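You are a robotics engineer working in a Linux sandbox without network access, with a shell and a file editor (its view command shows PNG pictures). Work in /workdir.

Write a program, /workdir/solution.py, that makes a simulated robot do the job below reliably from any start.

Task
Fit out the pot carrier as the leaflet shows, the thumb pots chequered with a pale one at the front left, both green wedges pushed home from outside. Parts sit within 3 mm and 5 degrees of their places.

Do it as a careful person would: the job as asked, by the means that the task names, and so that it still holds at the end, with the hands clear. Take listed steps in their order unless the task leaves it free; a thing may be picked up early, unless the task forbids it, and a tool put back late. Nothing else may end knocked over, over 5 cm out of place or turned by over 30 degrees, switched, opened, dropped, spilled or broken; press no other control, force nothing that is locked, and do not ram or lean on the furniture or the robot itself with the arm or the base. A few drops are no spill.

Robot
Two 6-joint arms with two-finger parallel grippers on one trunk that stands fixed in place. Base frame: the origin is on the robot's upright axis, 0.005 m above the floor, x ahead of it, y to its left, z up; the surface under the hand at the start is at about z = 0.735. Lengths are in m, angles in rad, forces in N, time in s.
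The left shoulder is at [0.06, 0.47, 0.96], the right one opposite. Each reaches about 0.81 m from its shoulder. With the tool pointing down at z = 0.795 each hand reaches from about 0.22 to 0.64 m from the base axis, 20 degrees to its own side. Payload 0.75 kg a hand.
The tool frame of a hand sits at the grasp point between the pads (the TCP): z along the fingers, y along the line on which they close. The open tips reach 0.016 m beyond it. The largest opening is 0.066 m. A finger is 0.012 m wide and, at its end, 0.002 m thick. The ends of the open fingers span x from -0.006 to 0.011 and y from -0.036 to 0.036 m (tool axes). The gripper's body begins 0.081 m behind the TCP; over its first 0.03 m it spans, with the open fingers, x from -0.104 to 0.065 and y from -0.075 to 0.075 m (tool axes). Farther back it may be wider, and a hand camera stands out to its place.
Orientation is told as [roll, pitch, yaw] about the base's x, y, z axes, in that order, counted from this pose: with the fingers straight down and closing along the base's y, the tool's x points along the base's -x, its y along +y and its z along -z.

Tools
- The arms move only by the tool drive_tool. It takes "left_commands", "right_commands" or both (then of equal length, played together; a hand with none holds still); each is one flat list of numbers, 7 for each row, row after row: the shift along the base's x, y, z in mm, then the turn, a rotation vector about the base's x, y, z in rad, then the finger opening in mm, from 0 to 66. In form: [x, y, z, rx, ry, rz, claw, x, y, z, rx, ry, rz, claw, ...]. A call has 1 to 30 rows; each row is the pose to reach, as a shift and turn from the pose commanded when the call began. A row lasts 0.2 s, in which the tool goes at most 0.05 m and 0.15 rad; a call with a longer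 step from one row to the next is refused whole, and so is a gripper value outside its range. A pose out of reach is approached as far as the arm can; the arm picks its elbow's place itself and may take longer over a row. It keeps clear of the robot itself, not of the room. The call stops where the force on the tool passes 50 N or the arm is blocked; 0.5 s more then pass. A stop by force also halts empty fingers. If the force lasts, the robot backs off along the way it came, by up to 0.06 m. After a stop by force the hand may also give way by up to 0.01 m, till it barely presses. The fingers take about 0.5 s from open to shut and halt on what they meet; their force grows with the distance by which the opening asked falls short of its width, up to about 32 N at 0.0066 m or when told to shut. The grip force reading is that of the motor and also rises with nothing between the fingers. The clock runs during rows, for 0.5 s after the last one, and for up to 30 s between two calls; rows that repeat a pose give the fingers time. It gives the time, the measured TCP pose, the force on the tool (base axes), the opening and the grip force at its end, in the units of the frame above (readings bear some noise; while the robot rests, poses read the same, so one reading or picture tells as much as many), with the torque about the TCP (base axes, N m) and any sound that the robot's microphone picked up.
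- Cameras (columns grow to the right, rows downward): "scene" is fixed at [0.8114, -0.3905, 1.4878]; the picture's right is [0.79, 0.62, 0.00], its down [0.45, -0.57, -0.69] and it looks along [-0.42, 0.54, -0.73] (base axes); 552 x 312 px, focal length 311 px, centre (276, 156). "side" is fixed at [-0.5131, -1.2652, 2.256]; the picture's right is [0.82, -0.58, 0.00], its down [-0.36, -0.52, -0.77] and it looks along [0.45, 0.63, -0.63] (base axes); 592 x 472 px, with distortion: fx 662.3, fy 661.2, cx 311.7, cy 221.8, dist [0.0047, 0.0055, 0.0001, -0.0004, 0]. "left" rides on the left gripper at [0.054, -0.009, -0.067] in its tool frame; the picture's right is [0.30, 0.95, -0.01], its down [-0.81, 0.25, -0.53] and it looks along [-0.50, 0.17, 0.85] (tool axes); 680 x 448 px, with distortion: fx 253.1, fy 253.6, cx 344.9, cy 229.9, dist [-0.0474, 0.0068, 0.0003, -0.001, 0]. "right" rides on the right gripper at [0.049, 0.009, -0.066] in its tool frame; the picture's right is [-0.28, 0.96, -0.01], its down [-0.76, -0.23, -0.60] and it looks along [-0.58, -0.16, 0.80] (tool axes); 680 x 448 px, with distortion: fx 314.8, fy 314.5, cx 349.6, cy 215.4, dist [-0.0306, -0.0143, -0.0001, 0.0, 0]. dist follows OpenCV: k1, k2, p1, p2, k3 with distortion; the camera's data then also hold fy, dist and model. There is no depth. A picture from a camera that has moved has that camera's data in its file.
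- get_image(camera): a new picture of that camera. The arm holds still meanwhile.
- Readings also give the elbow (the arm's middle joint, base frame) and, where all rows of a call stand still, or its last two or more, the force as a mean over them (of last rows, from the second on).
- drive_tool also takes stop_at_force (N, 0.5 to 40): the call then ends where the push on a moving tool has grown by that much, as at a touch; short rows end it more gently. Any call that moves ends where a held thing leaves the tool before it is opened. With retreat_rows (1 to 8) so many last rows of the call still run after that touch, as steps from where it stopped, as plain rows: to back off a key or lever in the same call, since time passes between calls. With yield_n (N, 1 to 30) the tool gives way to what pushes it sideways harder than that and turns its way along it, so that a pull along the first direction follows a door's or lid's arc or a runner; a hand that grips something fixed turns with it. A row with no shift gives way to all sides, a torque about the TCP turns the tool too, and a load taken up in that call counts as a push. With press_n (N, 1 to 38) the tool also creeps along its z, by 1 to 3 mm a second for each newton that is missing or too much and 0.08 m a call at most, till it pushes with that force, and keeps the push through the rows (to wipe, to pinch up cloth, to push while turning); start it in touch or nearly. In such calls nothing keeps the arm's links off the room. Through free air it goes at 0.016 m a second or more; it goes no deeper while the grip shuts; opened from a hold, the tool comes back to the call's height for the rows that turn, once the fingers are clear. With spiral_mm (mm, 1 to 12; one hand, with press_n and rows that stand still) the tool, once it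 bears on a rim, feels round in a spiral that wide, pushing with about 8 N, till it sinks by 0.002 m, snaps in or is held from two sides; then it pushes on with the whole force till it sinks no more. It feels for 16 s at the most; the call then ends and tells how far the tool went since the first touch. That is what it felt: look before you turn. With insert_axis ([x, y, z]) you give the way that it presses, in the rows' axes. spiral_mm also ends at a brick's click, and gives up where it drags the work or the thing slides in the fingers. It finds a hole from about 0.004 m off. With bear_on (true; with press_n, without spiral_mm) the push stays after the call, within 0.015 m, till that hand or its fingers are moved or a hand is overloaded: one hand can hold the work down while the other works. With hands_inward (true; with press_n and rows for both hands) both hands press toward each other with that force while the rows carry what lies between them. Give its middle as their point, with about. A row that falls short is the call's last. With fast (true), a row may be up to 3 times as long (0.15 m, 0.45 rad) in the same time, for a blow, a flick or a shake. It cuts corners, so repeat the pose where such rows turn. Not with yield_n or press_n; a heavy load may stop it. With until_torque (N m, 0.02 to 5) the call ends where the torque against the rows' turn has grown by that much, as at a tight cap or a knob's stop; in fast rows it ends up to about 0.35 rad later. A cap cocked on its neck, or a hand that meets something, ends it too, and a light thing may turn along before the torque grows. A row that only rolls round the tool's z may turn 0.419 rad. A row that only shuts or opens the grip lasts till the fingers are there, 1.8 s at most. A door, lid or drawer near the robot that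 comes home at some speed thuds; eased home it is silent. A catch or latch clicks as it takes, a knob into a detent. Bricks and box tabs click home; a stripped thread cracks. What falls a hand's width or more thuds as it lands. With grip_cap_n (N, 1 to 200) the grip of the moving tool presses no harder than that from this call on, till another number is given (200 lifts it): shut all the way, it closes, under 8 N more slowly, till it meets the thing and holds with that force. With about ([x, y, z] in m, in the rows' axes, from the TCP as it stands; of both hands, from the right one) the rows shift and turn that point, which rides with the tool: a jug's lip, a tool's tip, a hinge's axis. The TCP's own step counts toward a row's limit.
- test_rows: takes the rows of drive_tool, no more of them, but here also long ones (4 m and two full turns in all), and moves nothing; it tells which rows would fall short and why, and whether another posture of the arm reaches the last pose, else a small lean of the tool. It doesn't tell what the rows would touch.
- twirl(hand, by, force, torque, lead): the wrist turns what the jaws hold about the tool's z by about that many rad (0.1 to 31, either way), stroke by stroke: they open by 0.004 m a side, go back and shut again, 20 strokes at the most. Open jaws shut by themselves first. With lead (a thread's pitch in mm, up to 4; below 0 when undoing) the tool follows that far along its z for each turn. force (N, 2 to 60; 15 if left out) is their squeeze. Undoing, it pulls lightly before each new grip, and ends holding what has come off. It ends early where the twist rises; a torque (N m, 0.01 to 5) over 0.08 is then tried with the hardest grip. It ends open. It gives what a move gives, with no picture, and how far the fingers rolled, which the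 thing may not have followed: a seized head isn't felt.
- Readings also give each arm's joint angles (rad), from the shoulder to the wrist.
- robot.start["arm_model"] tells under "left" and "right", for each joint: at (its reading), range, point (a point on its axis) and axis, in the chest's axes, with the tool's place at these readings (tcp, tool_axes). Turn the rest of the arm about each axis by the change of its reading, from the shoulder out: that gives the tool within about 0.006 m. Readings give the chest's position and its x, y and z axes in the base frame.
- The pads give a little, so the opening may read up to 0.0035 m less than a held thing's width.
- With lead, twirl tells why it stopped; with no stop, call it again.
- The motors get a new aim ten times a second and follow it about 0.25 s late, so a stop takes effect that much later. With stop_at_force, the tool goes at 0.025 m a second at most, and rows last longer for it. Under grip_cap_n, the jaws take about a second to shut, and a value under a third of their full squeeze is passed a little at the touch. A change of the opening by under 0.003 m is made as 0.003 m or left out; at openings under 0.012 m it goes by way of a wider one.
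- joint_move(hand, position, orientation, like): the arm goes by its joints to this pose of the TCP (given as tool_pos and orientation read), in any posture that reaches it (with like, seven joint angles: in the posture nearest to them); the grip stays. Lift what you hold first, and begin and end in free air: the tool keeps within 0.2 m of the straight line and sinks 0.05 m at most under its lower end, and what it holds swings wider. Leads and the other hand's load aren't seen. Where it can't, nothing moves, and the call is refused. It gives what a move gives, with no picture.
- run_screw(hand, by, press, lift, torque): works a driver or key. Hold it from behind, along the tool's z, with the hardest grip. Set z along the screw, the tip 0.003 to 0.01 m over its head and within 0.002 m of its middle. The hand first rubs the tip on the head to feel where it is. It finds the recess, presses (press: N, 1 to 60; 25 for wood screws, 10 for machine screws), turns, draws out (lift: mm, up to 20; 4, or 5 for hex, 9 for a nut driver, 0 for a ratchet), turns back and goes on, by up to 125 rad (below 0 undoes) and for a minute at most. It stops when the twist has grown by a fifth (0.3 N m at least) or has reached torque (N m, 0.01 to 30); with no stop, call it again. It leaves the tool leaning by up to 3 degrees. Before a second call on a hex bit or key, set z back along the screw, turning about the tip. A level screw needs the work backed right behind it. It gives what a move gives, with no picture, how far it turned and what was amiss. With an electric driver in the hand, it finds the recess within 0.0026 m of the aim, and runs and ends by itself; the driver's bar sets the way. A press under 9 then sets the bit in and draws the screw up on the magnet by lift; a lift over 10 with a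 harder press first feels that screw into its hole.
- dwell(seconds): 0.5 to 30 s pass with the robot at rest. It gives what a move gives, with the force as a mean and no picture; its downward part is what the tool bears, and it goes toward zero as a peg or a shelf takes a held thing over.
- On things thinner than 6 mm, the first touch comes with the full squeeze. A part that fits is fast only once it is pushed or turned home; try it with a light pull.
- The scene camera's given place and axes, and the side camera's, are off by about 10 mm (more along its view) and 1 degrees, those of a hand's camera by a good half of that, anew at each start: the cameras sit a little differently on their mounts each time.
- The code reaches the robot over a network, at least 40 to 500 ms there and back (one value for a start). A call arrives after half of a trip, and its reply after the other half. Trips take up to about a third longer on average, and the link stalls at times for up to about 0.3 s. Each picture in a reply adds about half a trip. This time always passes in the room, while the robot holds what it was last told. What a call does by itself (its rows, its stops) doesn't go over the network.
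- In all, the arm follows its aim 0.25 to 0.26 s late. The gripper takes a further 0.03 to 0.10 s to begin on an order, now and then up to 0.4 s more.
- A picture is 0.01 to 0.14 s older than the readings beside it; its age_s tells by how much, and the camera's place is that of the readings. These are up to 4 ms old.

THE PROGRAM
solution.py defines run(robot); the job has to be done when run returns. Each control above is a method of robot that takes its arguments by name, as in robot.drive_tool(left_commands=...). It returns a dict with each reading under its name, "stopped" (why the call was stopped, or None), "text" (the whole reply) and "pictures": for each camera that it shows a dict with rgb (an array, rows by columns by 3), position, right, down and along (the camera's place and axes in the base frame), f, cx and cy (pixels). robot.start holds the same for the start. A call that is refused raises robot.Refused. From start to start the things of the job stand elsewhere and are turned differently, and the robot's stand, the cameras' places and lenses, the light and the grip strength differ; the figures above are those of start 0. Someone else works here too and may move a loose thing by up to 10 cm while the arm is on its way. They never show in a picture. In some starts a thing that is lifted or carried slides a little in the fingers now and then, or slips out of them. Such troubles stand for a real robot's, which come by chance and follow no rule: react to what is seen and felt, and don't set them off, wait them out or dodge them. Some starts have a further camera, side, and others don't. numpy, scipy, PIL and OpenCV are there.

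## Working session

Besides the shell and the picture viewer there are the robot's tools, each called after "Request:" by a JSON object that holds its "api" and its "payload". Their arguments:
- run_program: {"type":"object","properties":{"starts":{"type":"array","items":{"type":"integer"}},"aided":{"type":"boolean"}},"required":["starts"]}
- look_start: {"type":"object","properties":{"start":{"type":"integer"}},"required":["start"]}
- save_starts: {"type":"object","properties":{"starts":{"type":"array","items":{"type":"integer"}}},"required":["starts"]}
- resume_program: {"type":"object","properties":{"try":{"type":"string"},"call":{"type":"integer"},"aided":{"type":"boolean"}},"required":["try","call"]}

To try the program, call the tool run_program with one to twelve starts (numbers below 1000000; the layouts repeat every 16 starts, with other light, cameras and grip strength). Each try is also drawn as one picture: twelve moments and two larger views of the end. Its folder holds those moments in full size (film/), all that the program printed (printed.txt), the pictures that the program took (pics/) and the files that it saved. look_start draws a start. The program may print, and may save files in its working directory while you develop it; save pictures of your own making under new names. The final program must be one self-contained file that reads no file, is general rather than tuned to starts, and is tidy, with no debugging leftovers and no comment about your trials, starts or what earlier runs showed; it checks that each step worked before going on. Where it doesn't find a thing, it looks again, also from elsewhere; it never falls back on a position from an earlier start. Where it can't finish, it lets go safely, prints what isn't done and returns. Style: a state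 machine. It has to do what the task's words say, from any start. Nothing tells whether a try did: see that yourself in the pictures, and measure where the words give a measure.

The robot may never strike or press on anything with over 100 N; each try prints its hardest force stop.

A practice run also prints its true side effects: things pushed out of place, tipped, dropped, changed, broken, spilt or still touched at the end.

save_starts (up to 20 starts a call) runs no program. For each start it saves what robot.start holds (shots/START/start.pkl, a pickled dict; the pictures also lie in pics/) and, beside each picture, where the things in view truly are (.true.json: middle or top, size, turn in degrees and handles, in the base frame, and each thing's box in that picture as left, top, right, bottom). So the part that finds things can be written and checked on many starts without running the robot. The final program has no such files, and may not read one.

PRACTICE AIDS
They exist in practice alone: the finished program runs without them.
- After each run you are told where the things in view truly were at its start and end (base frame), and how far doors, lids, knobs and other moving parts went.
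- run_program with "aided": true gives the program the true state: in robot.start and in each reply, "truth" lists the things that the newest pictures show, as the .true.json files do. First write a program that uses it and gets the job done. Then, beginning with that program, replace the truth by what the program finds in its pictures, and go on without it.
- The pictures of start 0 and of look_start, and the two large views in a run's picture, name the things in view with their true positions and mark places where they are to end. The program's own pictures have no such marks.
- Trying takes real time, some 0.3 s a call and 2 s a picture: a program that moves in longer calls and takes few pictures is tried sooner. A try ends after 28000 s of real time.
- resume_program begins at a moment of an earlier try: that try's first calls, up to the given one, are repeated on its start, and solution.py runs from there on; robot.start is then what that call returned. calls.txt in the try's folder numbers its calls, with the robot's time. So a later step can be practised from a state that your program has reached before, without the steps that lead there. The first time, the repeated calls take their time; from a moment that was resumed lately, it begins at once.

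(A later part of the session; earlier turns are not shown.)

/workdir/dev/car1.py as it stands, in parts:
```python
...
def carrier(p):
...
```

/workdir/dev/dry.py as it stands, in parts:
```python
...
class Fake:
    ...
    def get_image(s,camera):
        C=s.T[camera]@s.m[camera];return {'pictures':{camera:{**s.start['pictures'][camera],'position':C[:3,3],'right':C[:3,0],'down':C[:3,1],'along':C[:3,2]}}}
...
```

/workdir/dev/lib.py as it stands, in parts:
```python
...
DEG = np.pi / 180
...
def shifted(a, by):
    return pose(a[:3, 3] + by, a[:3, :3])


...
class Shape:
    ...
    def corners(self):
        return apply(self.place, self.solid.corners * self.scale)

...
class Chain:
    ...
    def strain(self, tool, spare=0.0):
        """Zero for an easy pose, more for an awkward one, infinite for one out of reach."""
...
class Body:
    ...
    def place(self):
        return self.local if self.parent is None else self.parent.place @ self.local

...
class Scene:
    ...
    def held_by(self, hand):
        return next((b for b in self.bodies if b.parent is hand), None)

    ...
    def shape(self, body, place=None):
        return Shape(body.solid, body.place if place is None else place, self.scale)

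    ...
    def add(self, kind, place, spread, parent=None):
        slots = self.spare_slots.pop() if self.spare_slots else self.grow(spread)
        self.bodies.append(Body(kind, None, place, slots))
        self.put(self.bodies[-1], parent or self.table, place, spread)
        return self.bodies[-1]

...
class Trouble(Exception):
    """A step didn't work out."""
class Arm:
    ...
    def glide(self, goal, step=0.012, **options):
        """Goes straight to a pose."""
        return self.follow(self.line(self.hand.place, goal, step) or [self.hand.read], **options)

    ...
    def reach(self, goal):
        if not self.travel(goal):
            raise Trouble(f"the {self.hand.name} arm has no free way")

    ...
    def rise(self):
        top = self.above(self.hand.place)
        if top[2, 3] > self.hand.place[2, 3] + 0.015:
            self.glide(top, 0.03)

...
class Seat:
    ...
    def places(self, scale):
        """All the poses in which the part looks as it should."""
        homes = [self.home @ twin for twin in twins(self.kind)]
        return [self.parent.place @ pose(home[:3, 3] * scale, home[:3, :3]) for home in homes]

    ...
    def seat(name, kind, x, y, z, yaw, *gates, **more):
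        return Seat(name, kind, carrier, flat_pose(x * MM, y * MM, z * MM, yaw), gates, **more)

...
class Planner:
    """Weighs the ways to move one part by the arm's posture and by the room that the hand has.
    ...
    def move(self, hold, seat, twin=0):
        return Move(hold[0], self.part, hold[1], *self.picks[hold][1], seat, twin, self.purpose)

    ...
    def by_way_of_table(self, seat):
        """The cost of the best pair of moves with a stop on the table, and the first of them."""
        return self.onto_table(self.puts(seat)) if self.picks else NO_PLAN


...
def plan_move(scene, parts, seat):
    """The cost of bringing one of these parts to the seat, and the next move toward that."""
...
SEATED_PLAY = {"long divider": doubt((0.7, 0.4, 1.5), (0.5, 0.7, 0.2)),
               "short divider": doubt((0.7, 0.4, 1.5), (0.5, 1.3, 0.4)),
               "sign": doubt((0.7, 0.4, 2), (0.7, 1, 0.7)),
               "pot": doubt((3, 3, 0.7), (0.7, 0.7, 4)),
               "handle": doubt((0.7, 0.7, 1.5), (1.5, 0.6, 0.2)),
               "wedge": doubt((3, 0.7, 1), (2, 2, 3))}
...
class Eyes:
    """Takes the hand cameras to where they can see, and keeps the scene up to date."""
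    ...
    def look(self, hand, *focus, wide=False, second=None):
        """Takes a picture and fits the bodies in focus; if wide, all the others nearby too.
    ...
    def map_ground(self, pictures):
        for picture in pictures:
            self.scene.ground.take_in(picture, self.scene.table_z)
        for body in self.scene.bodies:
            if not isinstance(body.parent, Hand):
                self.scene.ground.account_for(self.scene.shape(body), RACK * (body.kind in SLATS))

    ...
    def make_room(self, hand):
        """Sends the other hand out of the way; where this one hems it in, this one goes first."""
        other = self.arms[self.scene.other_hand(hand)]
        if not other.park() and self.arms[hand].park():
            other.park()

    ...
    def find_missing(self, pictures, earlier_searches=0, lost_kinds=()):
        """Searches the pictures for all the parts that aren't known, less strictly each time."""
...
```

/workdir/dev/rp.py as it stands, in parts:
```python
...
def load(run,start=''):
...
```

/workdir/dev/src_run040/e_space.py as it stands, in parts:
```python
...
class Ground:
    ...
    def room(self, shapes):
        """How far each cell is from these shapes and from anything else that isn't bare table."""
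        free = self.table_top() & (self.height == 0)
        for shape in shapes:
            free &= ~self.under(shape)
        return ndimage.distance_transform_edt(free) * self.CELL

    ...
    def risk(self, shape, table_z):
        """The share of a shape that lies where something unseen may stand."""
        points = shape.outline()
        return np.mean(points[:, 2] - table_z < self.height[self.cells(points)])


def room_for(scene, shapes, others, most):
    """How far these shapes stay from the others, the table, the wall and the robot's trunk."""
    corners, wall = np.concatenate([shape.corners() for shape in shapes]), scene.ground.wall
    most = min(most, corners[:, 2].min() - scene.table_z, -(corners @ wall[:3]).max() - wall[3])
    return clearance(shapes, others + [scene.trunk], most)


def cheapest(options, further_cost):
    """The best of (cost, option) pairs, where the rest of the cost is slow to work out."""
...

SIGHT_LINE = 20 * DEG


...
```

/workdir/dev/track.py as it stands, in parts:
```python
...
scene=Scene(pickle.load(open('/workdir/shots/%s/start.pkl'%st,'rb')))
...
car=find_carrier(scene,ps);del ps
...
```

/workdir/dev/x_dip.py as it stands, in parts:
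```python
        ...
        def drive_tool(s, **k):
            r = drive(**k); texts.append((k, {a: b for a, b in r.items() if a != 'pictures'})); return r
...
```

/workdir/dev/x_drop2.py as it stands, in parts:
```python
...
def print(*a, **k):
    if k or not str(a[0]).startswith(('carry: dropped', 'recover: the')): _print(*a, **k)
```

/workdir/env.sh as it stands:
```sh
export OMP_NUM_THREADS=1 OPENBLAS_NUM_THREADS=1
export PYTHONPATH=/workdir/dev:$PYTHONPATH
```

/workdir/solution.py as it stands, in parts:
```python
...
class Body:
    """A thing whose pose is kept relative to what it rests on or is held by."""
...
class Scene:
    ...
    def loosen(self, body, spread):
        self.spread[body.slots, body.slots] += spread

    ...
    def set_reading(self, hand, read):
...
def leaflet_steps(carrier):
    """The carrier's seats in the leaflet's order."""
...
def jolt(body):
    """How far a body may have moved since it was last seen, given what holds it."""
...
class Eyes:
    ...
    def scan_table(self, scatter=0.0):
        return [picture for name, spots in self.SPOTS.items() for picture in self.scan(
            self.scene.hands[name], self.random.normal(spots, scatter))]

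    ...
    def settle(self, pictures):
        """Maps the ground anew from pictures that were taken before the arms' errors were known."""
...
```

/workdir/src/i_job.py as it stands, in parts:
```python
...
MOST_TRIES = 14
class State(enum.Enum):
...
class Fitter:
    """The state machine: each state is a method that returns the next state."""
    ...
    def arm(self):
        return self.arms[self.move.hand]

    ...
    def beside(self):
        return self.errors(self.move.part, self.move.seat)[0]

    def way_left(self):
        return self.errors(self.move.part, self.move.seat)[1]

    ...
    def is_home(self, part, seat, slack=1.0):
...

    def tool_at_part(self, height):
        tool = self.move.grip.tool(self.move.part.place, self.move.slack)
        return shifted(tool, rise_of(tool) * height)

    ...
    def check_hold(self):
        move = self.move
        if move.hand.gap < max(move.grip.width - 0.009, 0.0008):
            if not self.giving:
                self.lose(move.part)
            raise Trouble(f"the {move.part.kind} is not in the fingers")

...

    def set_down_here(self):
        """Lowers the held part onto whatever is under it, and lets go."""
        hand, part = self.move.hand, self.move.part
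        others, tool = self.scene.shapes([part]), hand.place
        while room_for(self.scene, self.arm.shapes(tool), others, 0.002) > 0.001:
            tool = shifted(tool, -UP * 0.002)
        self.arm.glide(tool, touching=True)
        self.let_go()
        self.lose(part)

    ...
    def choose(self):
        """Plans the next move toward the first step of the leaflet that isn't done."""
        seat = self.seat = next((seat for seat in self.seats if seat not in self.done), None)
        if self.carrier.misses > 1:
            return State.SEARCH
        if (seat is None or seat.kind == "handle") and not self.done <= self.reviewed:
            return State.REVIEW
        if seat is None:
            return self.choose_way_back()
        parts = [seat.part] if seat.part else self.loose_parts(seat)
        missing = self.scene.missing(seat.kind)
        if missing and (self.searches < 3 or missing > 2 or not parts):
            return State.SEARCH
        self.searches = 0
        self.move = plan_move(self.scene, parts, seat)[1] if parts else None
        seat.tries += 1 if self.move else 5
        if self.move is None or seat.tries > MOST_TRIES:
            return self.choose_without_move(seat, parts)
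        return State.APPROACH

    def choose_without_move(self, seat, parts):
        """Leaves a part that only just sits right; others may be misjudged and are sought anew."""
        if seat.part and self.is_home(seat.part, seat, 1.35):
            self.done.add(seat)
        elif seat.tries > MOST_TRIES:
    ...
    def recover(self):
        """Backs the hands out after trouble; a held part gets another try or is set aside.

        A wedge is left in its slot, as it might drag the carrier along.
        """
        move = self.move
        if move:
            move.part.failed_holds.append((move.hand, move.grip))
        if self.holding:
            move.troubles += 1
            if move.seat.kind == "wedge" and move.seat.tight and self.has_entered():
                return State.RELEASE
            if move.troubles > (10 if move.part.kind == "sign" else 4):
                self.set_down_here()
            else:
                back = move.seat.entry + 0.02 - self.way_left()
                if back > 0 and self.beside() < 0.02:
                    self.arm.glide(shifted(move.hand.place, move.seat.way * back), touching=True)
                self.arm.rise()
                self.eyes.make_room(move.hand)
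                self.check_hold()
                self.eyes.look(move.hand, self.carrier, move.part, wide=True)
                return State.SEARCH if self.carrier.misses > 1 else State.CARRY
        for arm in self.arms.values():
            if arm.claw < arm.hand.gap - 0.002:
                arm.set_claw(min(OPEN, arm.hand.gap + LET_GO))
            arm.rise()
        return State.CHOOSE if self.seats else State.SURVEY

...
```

```bash
cd /workdir && . ./env.sh && cp dev/sol_040.py solution.py && sed -n '480,520p' src/g_plan.py && cat dev/build.py dev/hooks.py && sed -n 1,60p dev/rec.py && grep -n "def strain" -A22 src/*.py | head -50
```

```text
            return cost + rest_of_cost(), move

    def roughly():
        picker = Planner(scene, part, (), Purpose.HAND_OVER if has_fallen(part) else Purpose.CARRY)
        putter = Planner(scene, part)
        for planner in (picker, putter):
            planner.holds, planner.slacks = planner.holds[::2], (0,)
        return min(best_of(picker.picks.values())[0], 20) + min(putter.puts(seat).values())

    likeliest = sorted(options, key=lambda option: after(option, roughly)[0])[:4]
    return best_of(after(option, lambda: plan_transfer(scene, parts, seat)[0]) for option in likeliest)


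def plan_slide(scene, part, tries):
    """A way of one or two legs over bare table to where a fallen part can be gripped.

    Gives its cost, and the move that slides the part along the first leg. The more tries there
    have been, the more is left to chance.
    """
    planner, ground, solid = Planner(scene, part, purpose=Purpose.SLIDE), scene.ground, part.solid
    room, random, options = ground.room(planner.others), np.random.default_rng(tries), []
    core = apply(part.place, solid.middle + random.uniform(-1, 1, (200, 3))
                 * np.maximum(0, solid.high - solid.middle - 0.005))
    legs = [rot_z(turn * DEG)[:, 0] * far for far in (0.015, 0.03, 0.06, 0.1, 0.15)
            for turn in range(0, 360, 10)]
    for first, second in [(leg, np.zeros(3)) for leg in legs] + list(random.choice(legs, (3000, 2))):
        cost = random.uniform(0, 1 + tries ** 2 / 3) + 3 * second.any()
        for start, leg in ((0, first), (first, second)):
            rooms = room[ground.cells(core + start + np.linspace(0, leg, 12)[:, None])]
            cost += np.linalg.norm(leg) * (15 + 2000 * np.mean(rooms == 0))
        options.append((cost + np.mean((0.08 / (rooms[-1] + 0.01)) ** 2),
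                        (shifted(part.place, first), shifted(part.place, first + second))))

    def best_hold(place):
        costs = [(cost + hand.chain.strain(place @ grip.local), (hand, grip))
                 for (hand, grip), (cost, _) in planner.picks.items()]
        return cheapest(costs, lambda hold: planner.crowding(hold[0], place @ hold[1].local, 0, place))

    def further_cost(stops):
        with scene.supposing(part, stops[1]):
            picker = Planner(scene, part, purpose=Purpose.HAND_OVER)
import glob,sys
def source(extra=()):
    return ''.join(open(f).read() for f in sorted(glob.glob('/workdir/src/*.py'))+list(extra))
if __name__=='__main__':
    open('/workdir/dev/lib.py','w').write(source())
    if len(sys.argv)>1: open('/workdir/solution.py','w').write(source([a for a in sys.argv[1:] if a!='final']))


# ---- dev hooks (logging only)
import pickle as _pk2, time as _tm2
_LOG = open('trace.txt', 'w'); _SN = open('snaps.pkl', 'wb'); _F = []
def _say(*a): print(REC.n, *a, file=_LOG, flush=True)
def _wrap(cls, name, before=None, after=None):
    f = getattr(cls, name)
    def g(self, *a, **k):
        if before: before(self, *a, **k)
        r = f(self, *a, **k)
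        if after: after(self, r, *a, **k)
        return r
    setattr(cls, name, g)
def _err(part, seat, scale):
    m = pose(part.solid.middle * scale); e = offset(seat.nearest(part.place, scale) @ m, part.place @ m)
    return '[%.1f %.1f %.1f | %.1f %.1f %.1f]' % (*e[:3] / MM, *e[3:] / DEG)
def _after_look(self, p, hand, *focus, wide=False, second=None):
    sc = self.scene; F = _F[0]
    fit = [b for b in sc.bodies if b.fits and b.fits[0].picture.n >= p.n]
    s = ' '.join('%s%s%s' % (b.kind[:2], '' if b.seen else '!', ','.join('%s%.0f/%d' % (f.picture.hand.name[0] if second else '', 100 * f.share, f.count) for f in b.fits)) for b in fit if b in focus or not b.seen or b.kind == 'stand' and not wide)
    m = F.move
    if m and m.part in focus:
        if F.state in ('approach', 'grip'):
            e = offset(m.grip.tool(m.part.place, m.slack) @ pose(PINCH), m.hand.place @ pose(PINCH)); s += ' tool[%.1f %.1f %.1f | %.1f %.1f %.1f]' % (*e[:3] / MM, *e[3:] / DEG)
        elif m.seat: s += ' ' + _err(m.part, m.seat, sc.scale)
        if m.part.parent is m.hand:
            e = offset(pose(PINCH), m.part.local @ m.grip.local @ pose(PINCH)); s += ' in[%.1f %.1f %.1f | %.1f %.1f %.1f] gap %.1f' % (*e[:3] / MM, *e[3:] / DEG, m.hand.gap / MM)
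        if F.carrier in focus: s += ' car %.1f %.1f %.1f' % (*F.carrier.place[:2, 3] / MM, yaw_of(F.carrier.place) / DEG)
    _say('  look', hand.name[0], s)
    for n, h in ((p.n, hand), (p.n + 1, second))[:2 if second else 1]: _pk2.dump(dict(n=n, scale=sc.scale, camera=h.camera.place, hands={h.name: (h.place, h.gap) for h in sc.hands.values()}, table_z=sc.table_z, bodies=[(b.kind, b.place, b in fit and b.seen) for b in sc.bodies]), _SN); _SN.flush()
_wrap(Arm, 'snap', after=lambda s, p: setattr(p, 'n', REC.n))
_wrap(Eyes, 'look', after=_after_look)
_wrap(Fitter, '__init__', after=lambda s, *a: _F.append(s))
def _state(name):
    def before(s):
        s.state = name; m = s.move
        _say(name.upper().replace('APPROACH', 'PICK'), *([s.seat and s.seat.name, '->', m.seat.name, m.hand.name, 'at', m.part.place[:3, 3].round(3), 'x %.0f tilt %.0f slack %.0f open %.0f' % (m.grip.point[0] / MM, np.arccos(np.clip(-m.grip.local[2, 2], -1, 1)) / DEG, m.slack / DEG, m.opening / MM)] if name == 'approach' else []), 'cpu %.0f' % _tm2.process_time())
        if name in ('choose', 'finish', 'recover'):
            try: _pk2.dump(_plain(s), open('scene%04d.pkl' % REC.n, 'wb'))
            except Exception as e: _say('dump failed', e)
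    return before
def _plain(s):
    sc = s.scene; g = sc.ground
    return dict(scale=sc.scale, table=sc.table.local, ground=dict(height=g.height.astype(np.float16), seen_past=g.seen_past, wall=g.wall),
                hands={n: dict(errors=h.errors, read=h.read, gap=h.gap, mount=h.camera.local, hue=h.table_hue) for n, h in sc.hands.items()},
                bodies=[(b.kind, b.place, getattr(b.parent, 'kind', None) or b.parent.name, b.shades, next((t.name for t in s.seats if t.part is b), None)) for b in sc.bodies], done=[t.name for t in s.done])
for _s in State:
    if hasattr(Fitter, _s.value): _wrap(Fitter, _s.value, before=_state(_s.value))
_wrap(Fitter, 'after_trouble', before=lambda s, st, t: _say('TROUBLE', t))
_wrap(Scene, '_fit_as_moved', after=lambda s, r, b, *a: r and _say('   moved', b.kind[:2], (r.step[:3] / MM).round(1), (r.step[3:6] / DEG).round(1)))
_wrap(Eyes, 'go_see', after=lambda s, r, h, *a, **k: r or _say('NOTE no viewpoint', h.name))
_wrap(Fitter, 'replan_put', before=lambda s: setattr(s, '_was', s.move.seat), after=lambda s, r: s._was is s.move.seat or _say('NOTE aside'))
_wrap(Fitter, 'look_closer', before=lambda s, h, t, *a: _say('NOTE closer', t.name, _err(t.part, t, s.scene.scale)))
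_wrap(Arm, 'dip', before=lambda s, *a: _say('  dip'))


# ---- dev recorder
import pickle as _pk, time as _tm, traceback as _tb
np.set_printoptions(suppress=True, linewidth=200)
class _Rec:
    def __init__(s, robot):
        s.r = robot; s.start = robot.start; s.Refused = robot.Refused; s.f = open('log.pkl', 'wb'); s.n = 0; s.wall = 0
        s.put('start', {}, robot.start)
    def put(s, name, kw, r):
        e = {k: v for k, v in r.items() if k != 'pictures'}
        e['pictures'] = {c: {k: v for k, v in p.items() if k != 'rgb'} for c, p in r.get('pictures', {}).items()}
        e.update(call=name, kw=kw, n=s.n); _pk.dump(e, s.f); s.f.flush()
    def __getattr__(s, name):
        def f(**kw):
            t = _tm.time(); s.n += 1; r = getattr(s.r, name)(**kw); s.wall += _tm.time() - t; s.put(name, kw, r); return r
        return f
_run = run
def run(robot):
    global REC
    REC = _Rec(robot); t = _tm.time()
    try: _run(REC)
    except Exception: print(_tb.format_exc()[-1500:])
    print('calls', REC.n, 'wall %.0f robot %.0f cpu %.0f' % (_tm.time() - t, REC.wall, _tm.process_time()))
src/b_parts.py:196:    def strain(self, tool, spare=0.0):
src/b_parts.py-197-        """Zero for an easy pose, more for an awkward one, infinite for one out of reach."""
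src/b_parts.py-198-        stretch, q = self.stretch(tool), self.joints(tool)
src/b_parts.py-199-        _, shoulder, _, roll, pitch, spin = q.T
src/b_parts.py-200-        fine = ((stretch > 0.19) & (stretch < FULL_STRETCH - 0.004 + spare) & (pitch > 0.25)
src/b_parts.py-201-                & (abs(roll) < 2) & ((q > self.low) & (q < self.high)).all(-1))
src/b_parts.py-202-        excess = [(stretch - 0.55) / 0.04, (shoulder - 1.13) / 0.05, (abs(spin) - 1.7) / 1.2,
src/b_parts.py-203-                  (0.8 - pitch) / 0.35 * np.sqrt(1 + 2 * abs(roll)), (pitch - 1.8) / 0.3]
src/b_parts.py-204-        return (np.maximum(excess, 0) ** 2).sum(0) + np.where(fine, 0, np.inf)
src/b_parts.py-205-
src/b_parts.py-206-    def shapes(self, tool, gap):
src/b_parts.py-207-        """The fingers, the palm and the forearm."""
src/b_parts.py-208-        axes, points, _ = self.links(self.joints(tool))
src/b_parts.py-209-        forearm = np.array([np.cross(axes[2], axes[3]), axes[2], axes[3]]).T
src/b_parts.py-210-        return finger_shapes(tool, gap) + [Shape(PALM, tool), Shape(LINK, pose(points[2], forearm))]
--
src/g_plan.py:188:def strain_along(hand, tools, way, spare=0.0):
src/g_plan.py-189-    moved = tools.copy()
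src/g_plan.py-190-    moved[..., :3, 3] += way
src/g_plan.py-191-    return np.maximum(hand.chain.strain(tools, spare), hand.chain.strain(moved, spare))
src/g_plan.py-192-
src/g_plan.py-193-
src/g_plan.py-194-LET_GO, RACK, WITHIN_HANDLE = 0.011, 0.018, 0.028
src/g_plan.py-195-SELF_GUARD = 0.021  # about as near as the robot lets a hand come to its trunk
src/g_plan.py-196-NO_PLAN = (np.inf, None)
src/g_plan.py-197-
src/g_plan.py-198-
src/g_plan.py-199-class Planner:
src/g_plan.py-200-    """Weighs the ways to move one part by the arm's posture and by the room that the hand has.
src/g_plan.py-201-
src/g_plan.py-202-    A hold is a hand with a grip. Movable bodies may be in the way, at a price.
src/g_plan.py-203-    """
src/g_plan.py-204-
src/g_plan.py-205-    def __init__(self, scene, part, movable=(), purpose=Purpose.CARRY):
src/g_plan.py-206-        self.scene, self.part, self.movable, self.purpose = scene, part, movable, purpose
src/g_plan.py-207-        self.others = scene.shapes([part, *movable])
src/g_plan.py-208-        self.holds = list(itertools.product(scene.hands.values(),
src/g_plan.py-209-                                            grips_for(part, scene.scale, purpose)))
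src/g_plan.py-210-        loose = scene.shape(part).corners()[:, 2].min() < scene.table_z + 2.3 * MM
```

```bash
cd /workdir && . ./env.sh && python3 - <<'E'
import re
def sub(f,a,b):
    s=open(f).read(); assert s.count(a)==1,(f,a,s.count(a)); open(f,'w').write(s.replace(a,b))
sub('src/e_space.py','''SIGHT_LINE = 20 * DEG
''','''def over_bare_table(scene, arm):
    """A tool pose close by that has the held part, turned as it is, just over bare table."""
    tool, part, ground = arm.hand.place, scene.held_by(arm.hand), scene.ground
    others, options = scene.shapes([part]), []
    lowest = min(shape.corners()[:, 2].min() for shape in arm.shapes(tool))
    for spot in ground.spots[ground.room(others) > 0.06]:
        way = spot - part.place[:2, 3]
        goal = shifted(tool, (*way, scene.table_z + 0.02 - lowest))
        options.append((10 * np.hypot(*way) + arm.chain.strain(goal), goal))

    def further_cost(goal):
        shapes = arm.shapes(goal)
        is_free = room_for(scene, shapes, others, 0.02) > 0.015
        return 30 * ground.risk(shapes[2], scene.table_z) if is_free else np.inf

    return cheapest(options, further_cost)[1]


SIGHT_LINE = 20 * DEG
''')
sub('src/i_job.py','''    def set_down_here(self):
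        """Lowers the held part onto whatever is under it, and lets go."""
        hand, part = self.move.hand, self.move.part
''','''    def set_aside(self):
        """Lowers the held part onto bare table, or else onto what is under it, and lets go."""
        hand, part, goal = self.move.hand, self.move.part, over_bare_table(self.scene, self.arm)
        if goal is not None:
            with contextlib.suppress(Trouble):
                self.eyes.make_room(hand)
                self.arm.reach(goal)
''')
sub('src/i_job.py','''            if move.troubles > (10 if move.part.kind == "sign" else 4):
                self.set_down_here()
            else:
                back = move.seat.entry + 0.02 - self.way_left()
                if back > 0 and self.beside() < 0.02:
                    self.arm.glide(shifted(move.hand.place, move.seat.way * back), touching=True)
                self.arm.rise()
                self.eyes.make_room(move.hand)
                self.check_hold()
                self.eyes.look(move.hand, self.carrier, move.part, wide=True)
                return State.SEARCH if self.carrier.misses > 1 else State.CARRY
''','''            back = move.seat.entry + 0.02 - self.way_left()
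            if back > 0 and self.beside() < 0.02:
                self.arm.glide(shifted(move.hand.place, move.seat.way * back), touching=True)
            if move.troubles <= (10 if move.part.kind == "sign" else 4):
                self.arm.rise()
                self.eyes.make_room(move.hand)
                self.check_hold()
                self.eyes.look(move.hand, self.carrier, move.part, wide=True)
                return State.SEARCH if self.carrier.misses > 1 else State.CARRY
            self.set_aside()
''')
sub('src/i_job.py','''            self.set_down_here()
        for arm''','''            self.set_aside()
        for arm''')
sub('src/i_job.py','''        self.move = plan_move(self.scene, parts, seat)[1] if parts else None
        seat.tries += 1 if self.move else 5
        if self.move is None or seat.tries > MOST_TRIES:
            return self.choose_without_move(seat, parts)
        return State.APPROACH

    def choose_without_move(self, seat, parts):
        """Leaves a part that only just sits right; others may be misjudged and are sought anew."""
        if seat.part and self.is_home(seat.part, seat, 1.35):
''','''        self.move = (plan_move(self.scene, parts, seat)[1] or self.uncovering(seat)) if parts else None
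        seat.tries += 1 if self.move else 5
        if self.move is None or seat.tries > MOST_TRIES:
            return self.choose_without_move(seat, parts)
        return State.APPROACH

    def uncovering(self, seat):
        """A move that takes a wedge or the handle off again, to get at a pot that has shifted."""
        covers = [each for each in self.seats if each.part and each.kind in ("handle", "wedge")]
        if not covers or seat.kind != "pot" or self.will_do(seat):
            return None
        return Planner(self.scene, covers[-1].part).by_way_of_table(covers[-1])[1]

    def choose_without_move(self, seat, parts):
        """Leaves a part that only just sits right; others may be misjudged and are sought anew."""
        if self.will_do(seat):
''')
sub('src/i_job.py','''    def tool_at_part(self, height):
''','''    def will_do(self, seat):
        return seat.part is not None and self.is_home(seat.part, seat, 1.35)

    def tool_at_part(self, height):
''')
E
cat > dev/x_full.py <<'E'


# ---- dev: resume with everything already in the carrier
_survey0, _fm0 = Fitter.survey, Eyes.find_missing
def _survey_full(self):
    Eyes.find_missing = lambda *a, **k: None
    r = _survey0(self); Eyes.find_missing = _fm0
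    for s in self.seats:
        s.part = self.scene.add(s.kind, s.places(self.scene.scale)[0], SEATED_PLAY[s.kind] / 4, self.carrier)
        self.done.add(s)
    self.eyes.map_ground([])
    return r
Fitter.survey = _survey_full
_enter0, _once = Fitter.enter, []
def _enter_once(self):
    if self.move.seat.name == 'right wedge' and not _once:
        _once.append(1); self.move.troubles = 9
        raise Trouble('forced set_aside')
    return _enter0(self)
Fitter.enter = _enter_once
E
grep -n "set_down_here" -r src dev/hooks.py; python3 dev/build.py dev/hooks.py dev/x_full.py dev/rec.py
```

```text
(no output)
```

Request:
{"api": "resume_program", "payload": {"try": "040_start245", "call": 898, "aided": true}}

```text
start 245: the program ran to its end; ended at 1519 s after 0 calls; force stops 0; side effects: carrier key was dropped, not set down; picture: runs/046_start245/film.png
truly, at the start (base frame, m): pot carrier middle [0.515, 0.149, 0.824], turned -98.0 degrees; long divider middle [0.512, 0.335, 0.765], turned -6.0 degrees; black sign middle [0.355, 0.418, 0.778], turned -96.0 degrees; short divider middle [0.609, 0.156, 0.761], turned -98.0 degrees; short divider middle [0.698, 0.359, 0.761], turned -115.0 degrees; short divider middle [0.546, 0.512, 0.761], turned 166.0 degrees; pale thumb pot middle [0.324, -0.107, 0.78], turned -98.0 degrees; dark thumb pot middle [0.572, -0.104, 0.78], turned -74.0 degrees; dark thumb pot middle [0.388, -0.176, 0.78], turned 62.0 degrees; pale thumb pot middle [0.4, -0.092, 0.78], turned -104.0 degrees; pale thumb pot middle [0.498, -0.059, 0.78], turned -127.0 degrees; dark thumb pot middle [0.504, -0.19, 0.78], turned -83.0 degrees; dark thumb pot middle [0.58, -0.208, 0.78], turned -123.0 degrees;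 pale thumb pot middle [0.398, -0.268, 0.78], turned -107.0 degrees; carrier handle middle [0.403, 0.132, 0.752], turned -95.0 degrees; locking wedge middle [0.319, 0.183, 0.75], turned -106.0 degrees
truly, at the end (base frame, m): pot carrier middle [0.511, 0.155, 0.824], turned -87.0 degrees; long divider middle [0.516, 0.155, 0.769], turned -87.0 degrees; black sign middle [0.446, 0.151, 0.782], turned -87.0 degrees; short divider middle [0.519, 0.093, 0.769], turned 3.0 degrees; short divider middle [0.514, 0.217, 0.769], turned -178.0 degrees; short divider middle [0.516, 0.155, 0.769], turned -178.0 degrees; pale thumb pot middle [0.478, 0.244, 0.788], turned 89.0 degrees; dark thumb pot middle [0.483, 0.056, 0.788], turned -87.0 degrees; dark thumb pot middle [0.481, 0.178, 0.788], turned 99.0 degrees; pale thumb pot middle [0.541, 0.187, 0.788], turned -86.0 degrees; pale thumb pot middle [0.551, 0.063, 0.788], turned 97.0 degrees; dark thumb pot middle [0.537, 0.248, 0.788], turned 96.0 degrees; dark thumb pot middle [0.547, 0.126, 0.788], turned -85.0 degrees; pale thumb pot middle [0.48, 0.118, 0.788], turned -87.0 degrees; carrier handle middle [0.516, 0.156, 0.877], turned 93.0 degrees; locking wedge middle [0.337, 0.028, 0.75], turned 118.0 degrees
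Traceback (most recent call last):
  File "solution.py", line 3179, in run
    try: _run(REC)
         ~~~~^^^^^
  File "solution.py", line 3082, in run
    Fitter(robot).run()
    ~~~~~~^^^^^^^
  File "solution.py", line 3093, in g
    r = f(self, *a, **k)
  File "solution.py", line 2449, in __init__
    self.robot, self.scene = robot, Scene(robot.start)
                                    ~~~~~^^^^^^^^^^^^^
  File "solution.py", line 866, in __init__
    self.hands = {name: Hand(start, name, self) for name in HANDS}
                        ~~~~^^^^^^^^^^^^^^^^^^^
  File "solution.py", line 787, in __init__
    self.told_mount = inv(self.read) @ told_camera(start["pictures"][name])
                                                   ~~~~~~~~~~~~~~~~~^^^^^^
KeyError: 'right'

calls 0 wall 0 robot 0 cpu 1
```

```bash
cd /workdir && . ./env.sh && cat > dev/x_full.py <<'E'


# ---- dev: resume with everything but the wedges already in the carrier
_survey0, _fm0 = Fitter.survey, Eyes.find_missing
def _survey_full(self):
    kept = []
    Eyes.find_missing = lambda s, p, *a, **k: kept.append(p)
    r = _survey0(self); Eyes.find_missing = _fm0
    for s in self.seats[:-2]:
        s.part = self.scene.add(s.kind, s.places(self.scene.scale)[0], SEATED_PLAY[s.kind] / 4, self.carrier)
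        self.done.add(s)
    self.eyes.find_missing(kept[0])
    return r
Fitter.survey = _survey_full
_enter0, _once = Fitter.enter, []
def _enter_once(self):
    if self.move.seat.name == 'right wedge' and not _once:
        _once.append(1); self.move.troubles = 9
        raise Trouble('forced set_aside')
    return _enter0(self)
Fitter.enter = _enter_once
_run_a = run
def run(robot):
    start = dict(robot.start)
    start.update(robot.drive_tool(left_commands=[v for z in (20, 40, 60, 60) for v in (0, 0, z, 0, 0, 0, 66)]))
    start['pictures'] = {c: robot.get_image(camera=c)['pictures'][c] for c in ('left', 'right')}
    robot.start = start
    _run_a(robot)
E
python3 dev/build.py dev/hooks.py dev/x_full.py dev/rec.py; python3 - <<'E'
import pickle
e=pickle.load(open('/workdir/runs/046_start245/log.pkl','rb'));print(list(e))
E
```

```text
['stopped', 'text', 'time', 'left_tool_pos', 'left_orientation', 'left_wrist_force', 'left_ft_torque', 'left_finger_gap', 'left_finger_force', 'left_joint angles', 'left_elbow', 'right_tool_pos', 'right_orientation', 'right_wrist_force', 'right_ft_torque', 'right_finger_gap', 'right_finger_force', 'right_joint angles', 'right_elbow', 'chest position', 'chest axes', 'taken', 'truth', 'arm_model', 'pictures', 'call', 'kw', 'n']
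```

Request:
{"api": "resume_program", "payload": {"try": "040_start245", "call": 768, "aided": true}}

```text
start 245: the program ran to its end; ended at 1474 s after 69 calls; force stops 0; side effects: none; picture: runs/047_start245/film.png
truly, at the start (base frame, m): pot carrier middle [0.515, 0.149, 0.824], turned -98.0 degrees; long divider middle [0.512, 0.335, 0.765], turned -6.0 degrees; black sign middle [0.355, 0.418, 0.778], turned -96.0 degrees; short divider middle [0.609, 0.156, 0.761], turned -98.0 degrees; short divider middle [0.698, 0.359, 0.761], turned -115.0 degrees; short divider middle [0.546, 0.512, 0.761], turned 166.0 degrees; pale thumb pot middle [0.324, -0.107, 0.78], turned -98.0 degrees; dark thumb pot middle [0.572, -0.104, 0.78], turned -74.0 degrees; dark thumb pot middle [0.388, -0.176, 0.78], turned 62.0 degrees; pale thumb pot middle [0.4, -0.092, 0.78], turned -104.0 degrees; pale thumb pot middle [0.498, -0.059, 0.78], turned -127.0 degrees; dark thumb pot middle [0.504, -0.19, 0.78], turned -83.0 degrees; dark thumb pot middle [0.58, -0.208, 0.78], turned -123.0 degrees; pale thumb pot middle [0.398, -0.268, 0.78], turned -107.0 degrees; carrier handle middle [0.403, 0.132, 0.752], turned -95.0 degrees; locking wedge middle [0.319, 0.183, 0.75], turned -106.0 degrees
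truly, at the end (base frame, m): pot carrier middle [0.505, 0.147, 0.824], turned -90.0 degrees; long divider middle [0.51, 0.147, 0.769], turned -91.0 degrees; black sign middle [0.439, 0.147, 0.782], turned -90.0 degrees; short divider middle [0.509, 0.086, 0.769], turned -1.0 degrees; short divider middle [0.511, 0.209, 0.769], turned 179.0 degrees; short divider middle [0.51, 0.147, 0.769], turned 179.0 degrees; pale thumb pot middle [0.476, 0.238, 0.788], turned 85.0 degrees; dark thumb pot middle [0.471, 0.05, 0.788], turned -91.0 degrees; dark thumb pot middle [0.476, 0.172, 0.788], turned 96.0 degrees; pale thumb pot middle [0.537, 0.178, 0.788], turned -89.0 degrees; pale thumb pot middle [0.54, 0.053, 0.788], turned 94.0 degrees; dark thumb pot middle [0.536, 0.239, 0.788], turned 93.0 degrees; dark thumb pot middle [0.54, 0.117, 0.788], turned -88.0 degrees; pale thumb pot middle [0.472, 0.112, 0.788], turned -90.0 degrees; carrier handle middle [0.509, 0.147, 0.877], turned 90.0 degrees; locking wedge middle [0.319, 0.183, 0.75], turned -106.0 degrees
Traceback (most recent call last):
  File "solution.py", line 3187, in run
    try: _run(REC)
         ~~~~^^^^^
  File "solution.py", line 3165, in run
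    _run_a(robot)
    ~~~~~~^^^^^^^
  File "solution.py", line 3082, in run
    Fitter(robot).run()
    ~~~~~~~~~~~~~~~~~^^
  File "solution.py", line 2462, in run
    state = getattr(self, state.value)()
  File "solution.py", line 3149, in _survey_full
    self.eyes.find_missing(kept[0])
                           ~~~~^^^
IndexError: list index out of range

calls 69 wall 120 robot 98 cpu 23
```

```bash
cd /workdir && . ./env.sh && (cat dev/track.py; cat <<'E'
import base64,zlib
d=dict(spread=scene.spread,scale=scene.scale,table=scene.table.local,car=car.local,slots=car.slots,spare=scene.spare_slots,hands={n:(h.errors,h.camera.local,h.table_hue) for n,h in scene.hands.items()})
open('/workdir/dev/x_state.py','w').write('\n\nimport base64 as _b,pickle as _p3\n_D=_p3.loads(_b.b64decode(%r))\n'%base64.b64encode(pickle.dumps(d)))
E
) > /tmp/tr.py && timeout 500 python3 /tmp/tr.py 40 245 9999 330 && python3 - <<'E'
s=open('/workdir/dev/x_full.py').read()
a=s.index('def _survey_full');b=s.index('Fitter.survey = ')
s=s[:a]+'''def _survey_full(self):
    sc = self.scene
    sc.spread, sc.scale, sc.table.local, sc.spare_slots = _D['spread'], _D['scale'], _D['table'], _D['spare']
    for n, h in sc.hands.items():
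        h.errors, h.camera.local, h.table_hue = _D['hands'][n]; sc.set_reading(h, h.read)
    self.carrier = Body('carrier', sc.table, _D['car'], _D['slots']); sc.bodies.append(self.carrier)
    sc.loosen(self.carrier, jolt(self.carrier))
    self.seats, self.carrier_place = leaflet_steps(self.carrier), self.carrier.place
    for s in self.seats[:-2]:
        s.part = sc.add(s.kind, s.places(sc.scale)[0], SEATED_PLAY[s.kind], self.carrier)
        self.done.add(s)
    pictures = self.eyes.scan_table()
    self.eyes.settle(pictures); self.eyes.find_missing(pictures)
    return State.CHOOSE
'''+s[b:]
open('/workdir/dev/x_full.py','w').write(s)
E
python3 dev/build.py dev/hooks.py dev/x_state.py dev/x_full.py dev/rec.py; ls -la solution.py
```

```text
032_left True [517.7 149.3 -98.3] 0.55 
192_left True [520.6 147.6 -98.3] 0.69 
242_left True [513.4 147.7 -94.7] 0.65 
244_left True [508.7 148.9 -90.9] 0.65 
-rw-r--r-- 1 agent agent 231514 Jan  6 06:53 solution.py
```

Request:
{"api": "resume_program", "payload": {"try": "040_start245", "call": 768, "aided": true}}

```text
start 245: the program ran to its end; ended at 2527 s after 655 calls; force stops 0; side effects: none; picture: runs/048_start245/film.png
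truly, at the start (base frame, m): pot carrier middle [0.515, 0.149, 0.824], turned -98.0 degrees; long divider middle [0.512, 0.335, 0.765], turned -6.0 degrees; black sign middle [0.355, 0.418, 0.778], turned -96.0 degrees; short divider middle [0.609, 0.156, 0.761], turned -98.0 degrees; short divider middle [0.698, 0.359, 0.761], turned -115.0 degrees; short divider middle [0.546, 0.512, 0.761], turned 166.0 degrees; pale thumb pot middle [0.324, -0.107, 0.78], turned -98.0 degrees; dark thumb pot middle [0.572, -0.104, 0.78], turned -74.0 degrees; dark thumb pot middle [0.388, -0.176, 0.78], turned 62.0 degrees; pale thumb pot middle [0.4, -0.092, 0.78], turned -104.0 degrees; pale thumb pot middle [0.498, -0.059, 0.78], turned -127.0 degrees; dark thumb pot middle [0.504, -0.19, 0.78], turned -83.0 degrees; dark thumb pot middle [0.58, -0.208, 0.78], turned -123.0 degrees; pale thumb pot middle [0.398, -0.268, 0.78], turned -107.0 degrees; carrier handle middle [0.403, 0.132, 0.752], turned -95.0 degrees; locking wedge middle [0.319, 0.183, 0.75], turned -106.0 degrees
truly, at the end (base frame, m): pot carrier middle [0.498, 0.157, 0.824], turned -89.0 degrees; long divider middle [0.503, 0.157, 0.769], turned -89.0 degrees; black sign middle [0.432, 0.155, 0.782], turned -89.0 degrees; short divider middle [0.504, 0.095, 0.769], turned 1.0 degrees; short divider middle [0.502, 0.218, 0.769], turned -179.0 degrees; short divider middle [0.503, 0.156, 0.769], turned -179.0 degrees; pale thumb pot middle [0.472, 0.248, 0.788], turned 91.0 degrees; dark thumb pot middle [0.474, 0.064, 0.788], turned -89.0 degrees; dark thumb pot middle [0.471, 0.186, 0.788], turned 91.0 degrees; pale thumb pot middle [0.533, 0.188, 0.788], turned -89.0 degrees; pale thumb pot middle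 [0.536, 0.063, 0.788], turned 91.0 degrees; dark thumb pot middle [0.532, 0.249, 0.788], turned 91.0 degrees; dark thumb pot middle [0.533, 0.126, 0.788], turned -88.0 degrees; pale thumb pot middle [0.471, 0.125, 0.788], turned -89.0 degrees; carrier handle middle [0.503, 0.157, 0.877], turned 91.0 degrees; locking wedge middle [0.505, 0.023, 0.887], turned 91.0 degrees
enter: forced set_aside
The pot carrier is fitted out.
calls 655 wall 1426 robot 987 cpu 439
```

```bash
cd /workdir; grep -E "PICK|TROUBLE|REVIEW|SEARCH|FINISH|NOTE" runs/048_start245/trace.txt | cut -c1-150; grep -A14 TROUBLE runs/048_start245/trace.txt | cut -c1-120
```

```text
25 PICK left wedge -> left wedge left at [0.314 0.112 0.745] x -16 tilt 0 slack 0 open 46 cpu 8
69 PICK right wedge -> table left at [0.318 0.185 0.744] x -16 tilt 0 slack 0 open 46 cpu 13
98 PICK right wedge -> right wedge right at [0.321 0.061 0.744] x -16 tilt 40 slack 0 open 46 cpu 15
117 TROUBLE forced set_aside
125 SEARCH cpu 17
133 PICK right wedge -> right wedge right at [ 0.53  -0.082  0.745] x -16 tilt 40 slack 0 open 46 cpu 20
169 NOTE closer right wedge [-0.3 -0.3 -0.4 | 2.0 -2.7 -0.7]
174 REVIEW cpu 25
179 NOTE closer pale pot 1 at the front [2.2 -3.7 0.1 | -0.4 0.2 -4.3]
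183 NOTE closer pale pot 2 at the back [0.3 -4.1 0.2 | -0.0 -0.1 1.6]
188 NOTE closer pale pot 3 at the front [4.8 -6.4 0.1 | 0.4 -0.1 0.4]
192 NOTE closer pale pot 4 at the back [0.4 -0.4 0.1 | -0.8 0.0 4.2]
197 NOTE closer dark pot 1 at the back [0.5 -5.9 0.0 | -0.5 0.0 2.9]
202 NOTE closer dark pot 2 at the front [6.1 -3.1 -0.1 | -0.7 0.1 5.9]
206 NOTE closer dark pot 4 at the front [4.4 -7.3 -0.2 | 0.3 -0.1 -0.3]
210 PICK pale pot 1 at the front -> pale pot 1 at the front left at [0.475 0.24  0.752] x 0 tilt 20 slack 0 open 58 cpu 35
240 PICK pale pot 2 at the back -> table left at [0.509 0.149 0.744] x -134 tilt 0 slack 0 open 46 cpu 100
258 PICK pale pot 2 at the back -> pale pot 2 at the back left at [0.498 0.207 0.752] x 0 tilt 20 slack 0 open 59 cpu 104
277 PICK pale pot 3 at the front -> table right at [0.498 0.041 0.881] x -16 tilt 40 slack 0 open 28 cpu 201
306 PICK pale pot 3 at the front -> table left at [0.456 0.307 0.881] x -16 tilt 10 slack 0 open 28 cpu 297
330 PICK pale pot 3 at the front -> table left at [0.477 0.174 0.869] x 0 tilt 10 slack 0 open 60 cpu 390
355 PICK pale pot 3 at the front -> pale pot 3 at the front left at [0.445 0.132 0.752] x 0 tilt 10 slack 0 open 52 cpu 393
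377 PICK dark pot 1 at the back -> dark pot 1 at the back left at [0.486 0.269 0.752] x 0 tilt 30 slack 0 open 52 cpu 397
403 PICK dark pot 2 at the front -> dark pot 2 at the front left at [0.439 0.192 0.752] x 0 tilt 10 slack 0 open 53 cpu 402
429 PICK dark pot 4 at the front -> dark pot 4 at the front left at [0.454 0.071 0.752] x 0 tilt 30 slack 0 open 59 cpu 406
459 REVIEW cpu 410
464 NOTE closer pale pot 4 at the back [1.6 -0.4 -0.1 | -0.4 0.1 4.5]
468 PICK pale pot 4 at the back -> pale pot 4 at the back left at [0.521 0.085 0.752] x 0 tilt 20 slack 0 open 53 cpu 414
490 NOTE closer pale pot 4 at the back [1.3 1.5 -0.3 | 0.3 0.3 0.4]
495 REVIEW cpu 416
499 PICK handle -> handle left at [ 0.341 -0.017  0.745] x 0 tilt 10 slack 0 open 60 cpu 418
541 PICK left wedge -> left wedge left at [0.638 0.341 0.745] x -16 tilt 10 slack 0 open 46 cpu 422
582 PICK right wedge -> right wedge right at [ 0.441 -0.078  0.745] x -16 tilt 40 slack 0 open 46 cpu 427
627 REVIEW cpu 432
632 PICK None -> table left at [0.478 0.175 0.744] x -134 tilt 0 slack 0 open 46 cpu 435
650 REVIEW cpu 437
654 FINISH cpu 439
117 TROUBLE forced set_aside
117 RECOVER cpu 17
125 CHOOSE cpu 17
125 SEARCH cpu 17
127   look r 
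129   look r 
131   look r 
133   look r 
133 CHOOSE cpu 20
133 PICK right wedge -> right wedge right at [ 0.53  -0.082  0.745] x -16 tilt 40 slack 0 open 46 cpu 20
135   look r we100/163 tool[112.3 -2.2 -131.6 | 0.4 -1.6 0.7]
136 GRIP cpu 20
137   look r we87/328 tool[16.3 -1.4 -27.5 | -0.9 -0.8 0.1]
139   look r we83/329 tool[12.0 -0.6 -17.3 | -0.3 -0.5 0.5]
141   look r we78/342 tool[-0.7 -1.2 -1.3 | -0.3 -0.0 0.1]
```

```bash
cd /workdir && . ./env.sh && python3 dev/build.py final && awk 'length>105' solution.py; python3 -c "import solution; print('ok')"; wc -l solution.py; grep -n "pickle\|open(\|_say\|truth" solution.py; rm -rf dev/src_run049; cp -r src dev/src_run049; cp solution.py dev/sol_049.py
```

```text
ok
3082 solution.py
1152:        on_table = self.scene.ground.in_the_open(spots, 0.025 + self.breadth / 2)
1390:    def in_the_open(self, spots, margin):
1705:    def ease_open(self, opening):
2630:            arm.ease_open(min(OPEN, width + 0.006))
```

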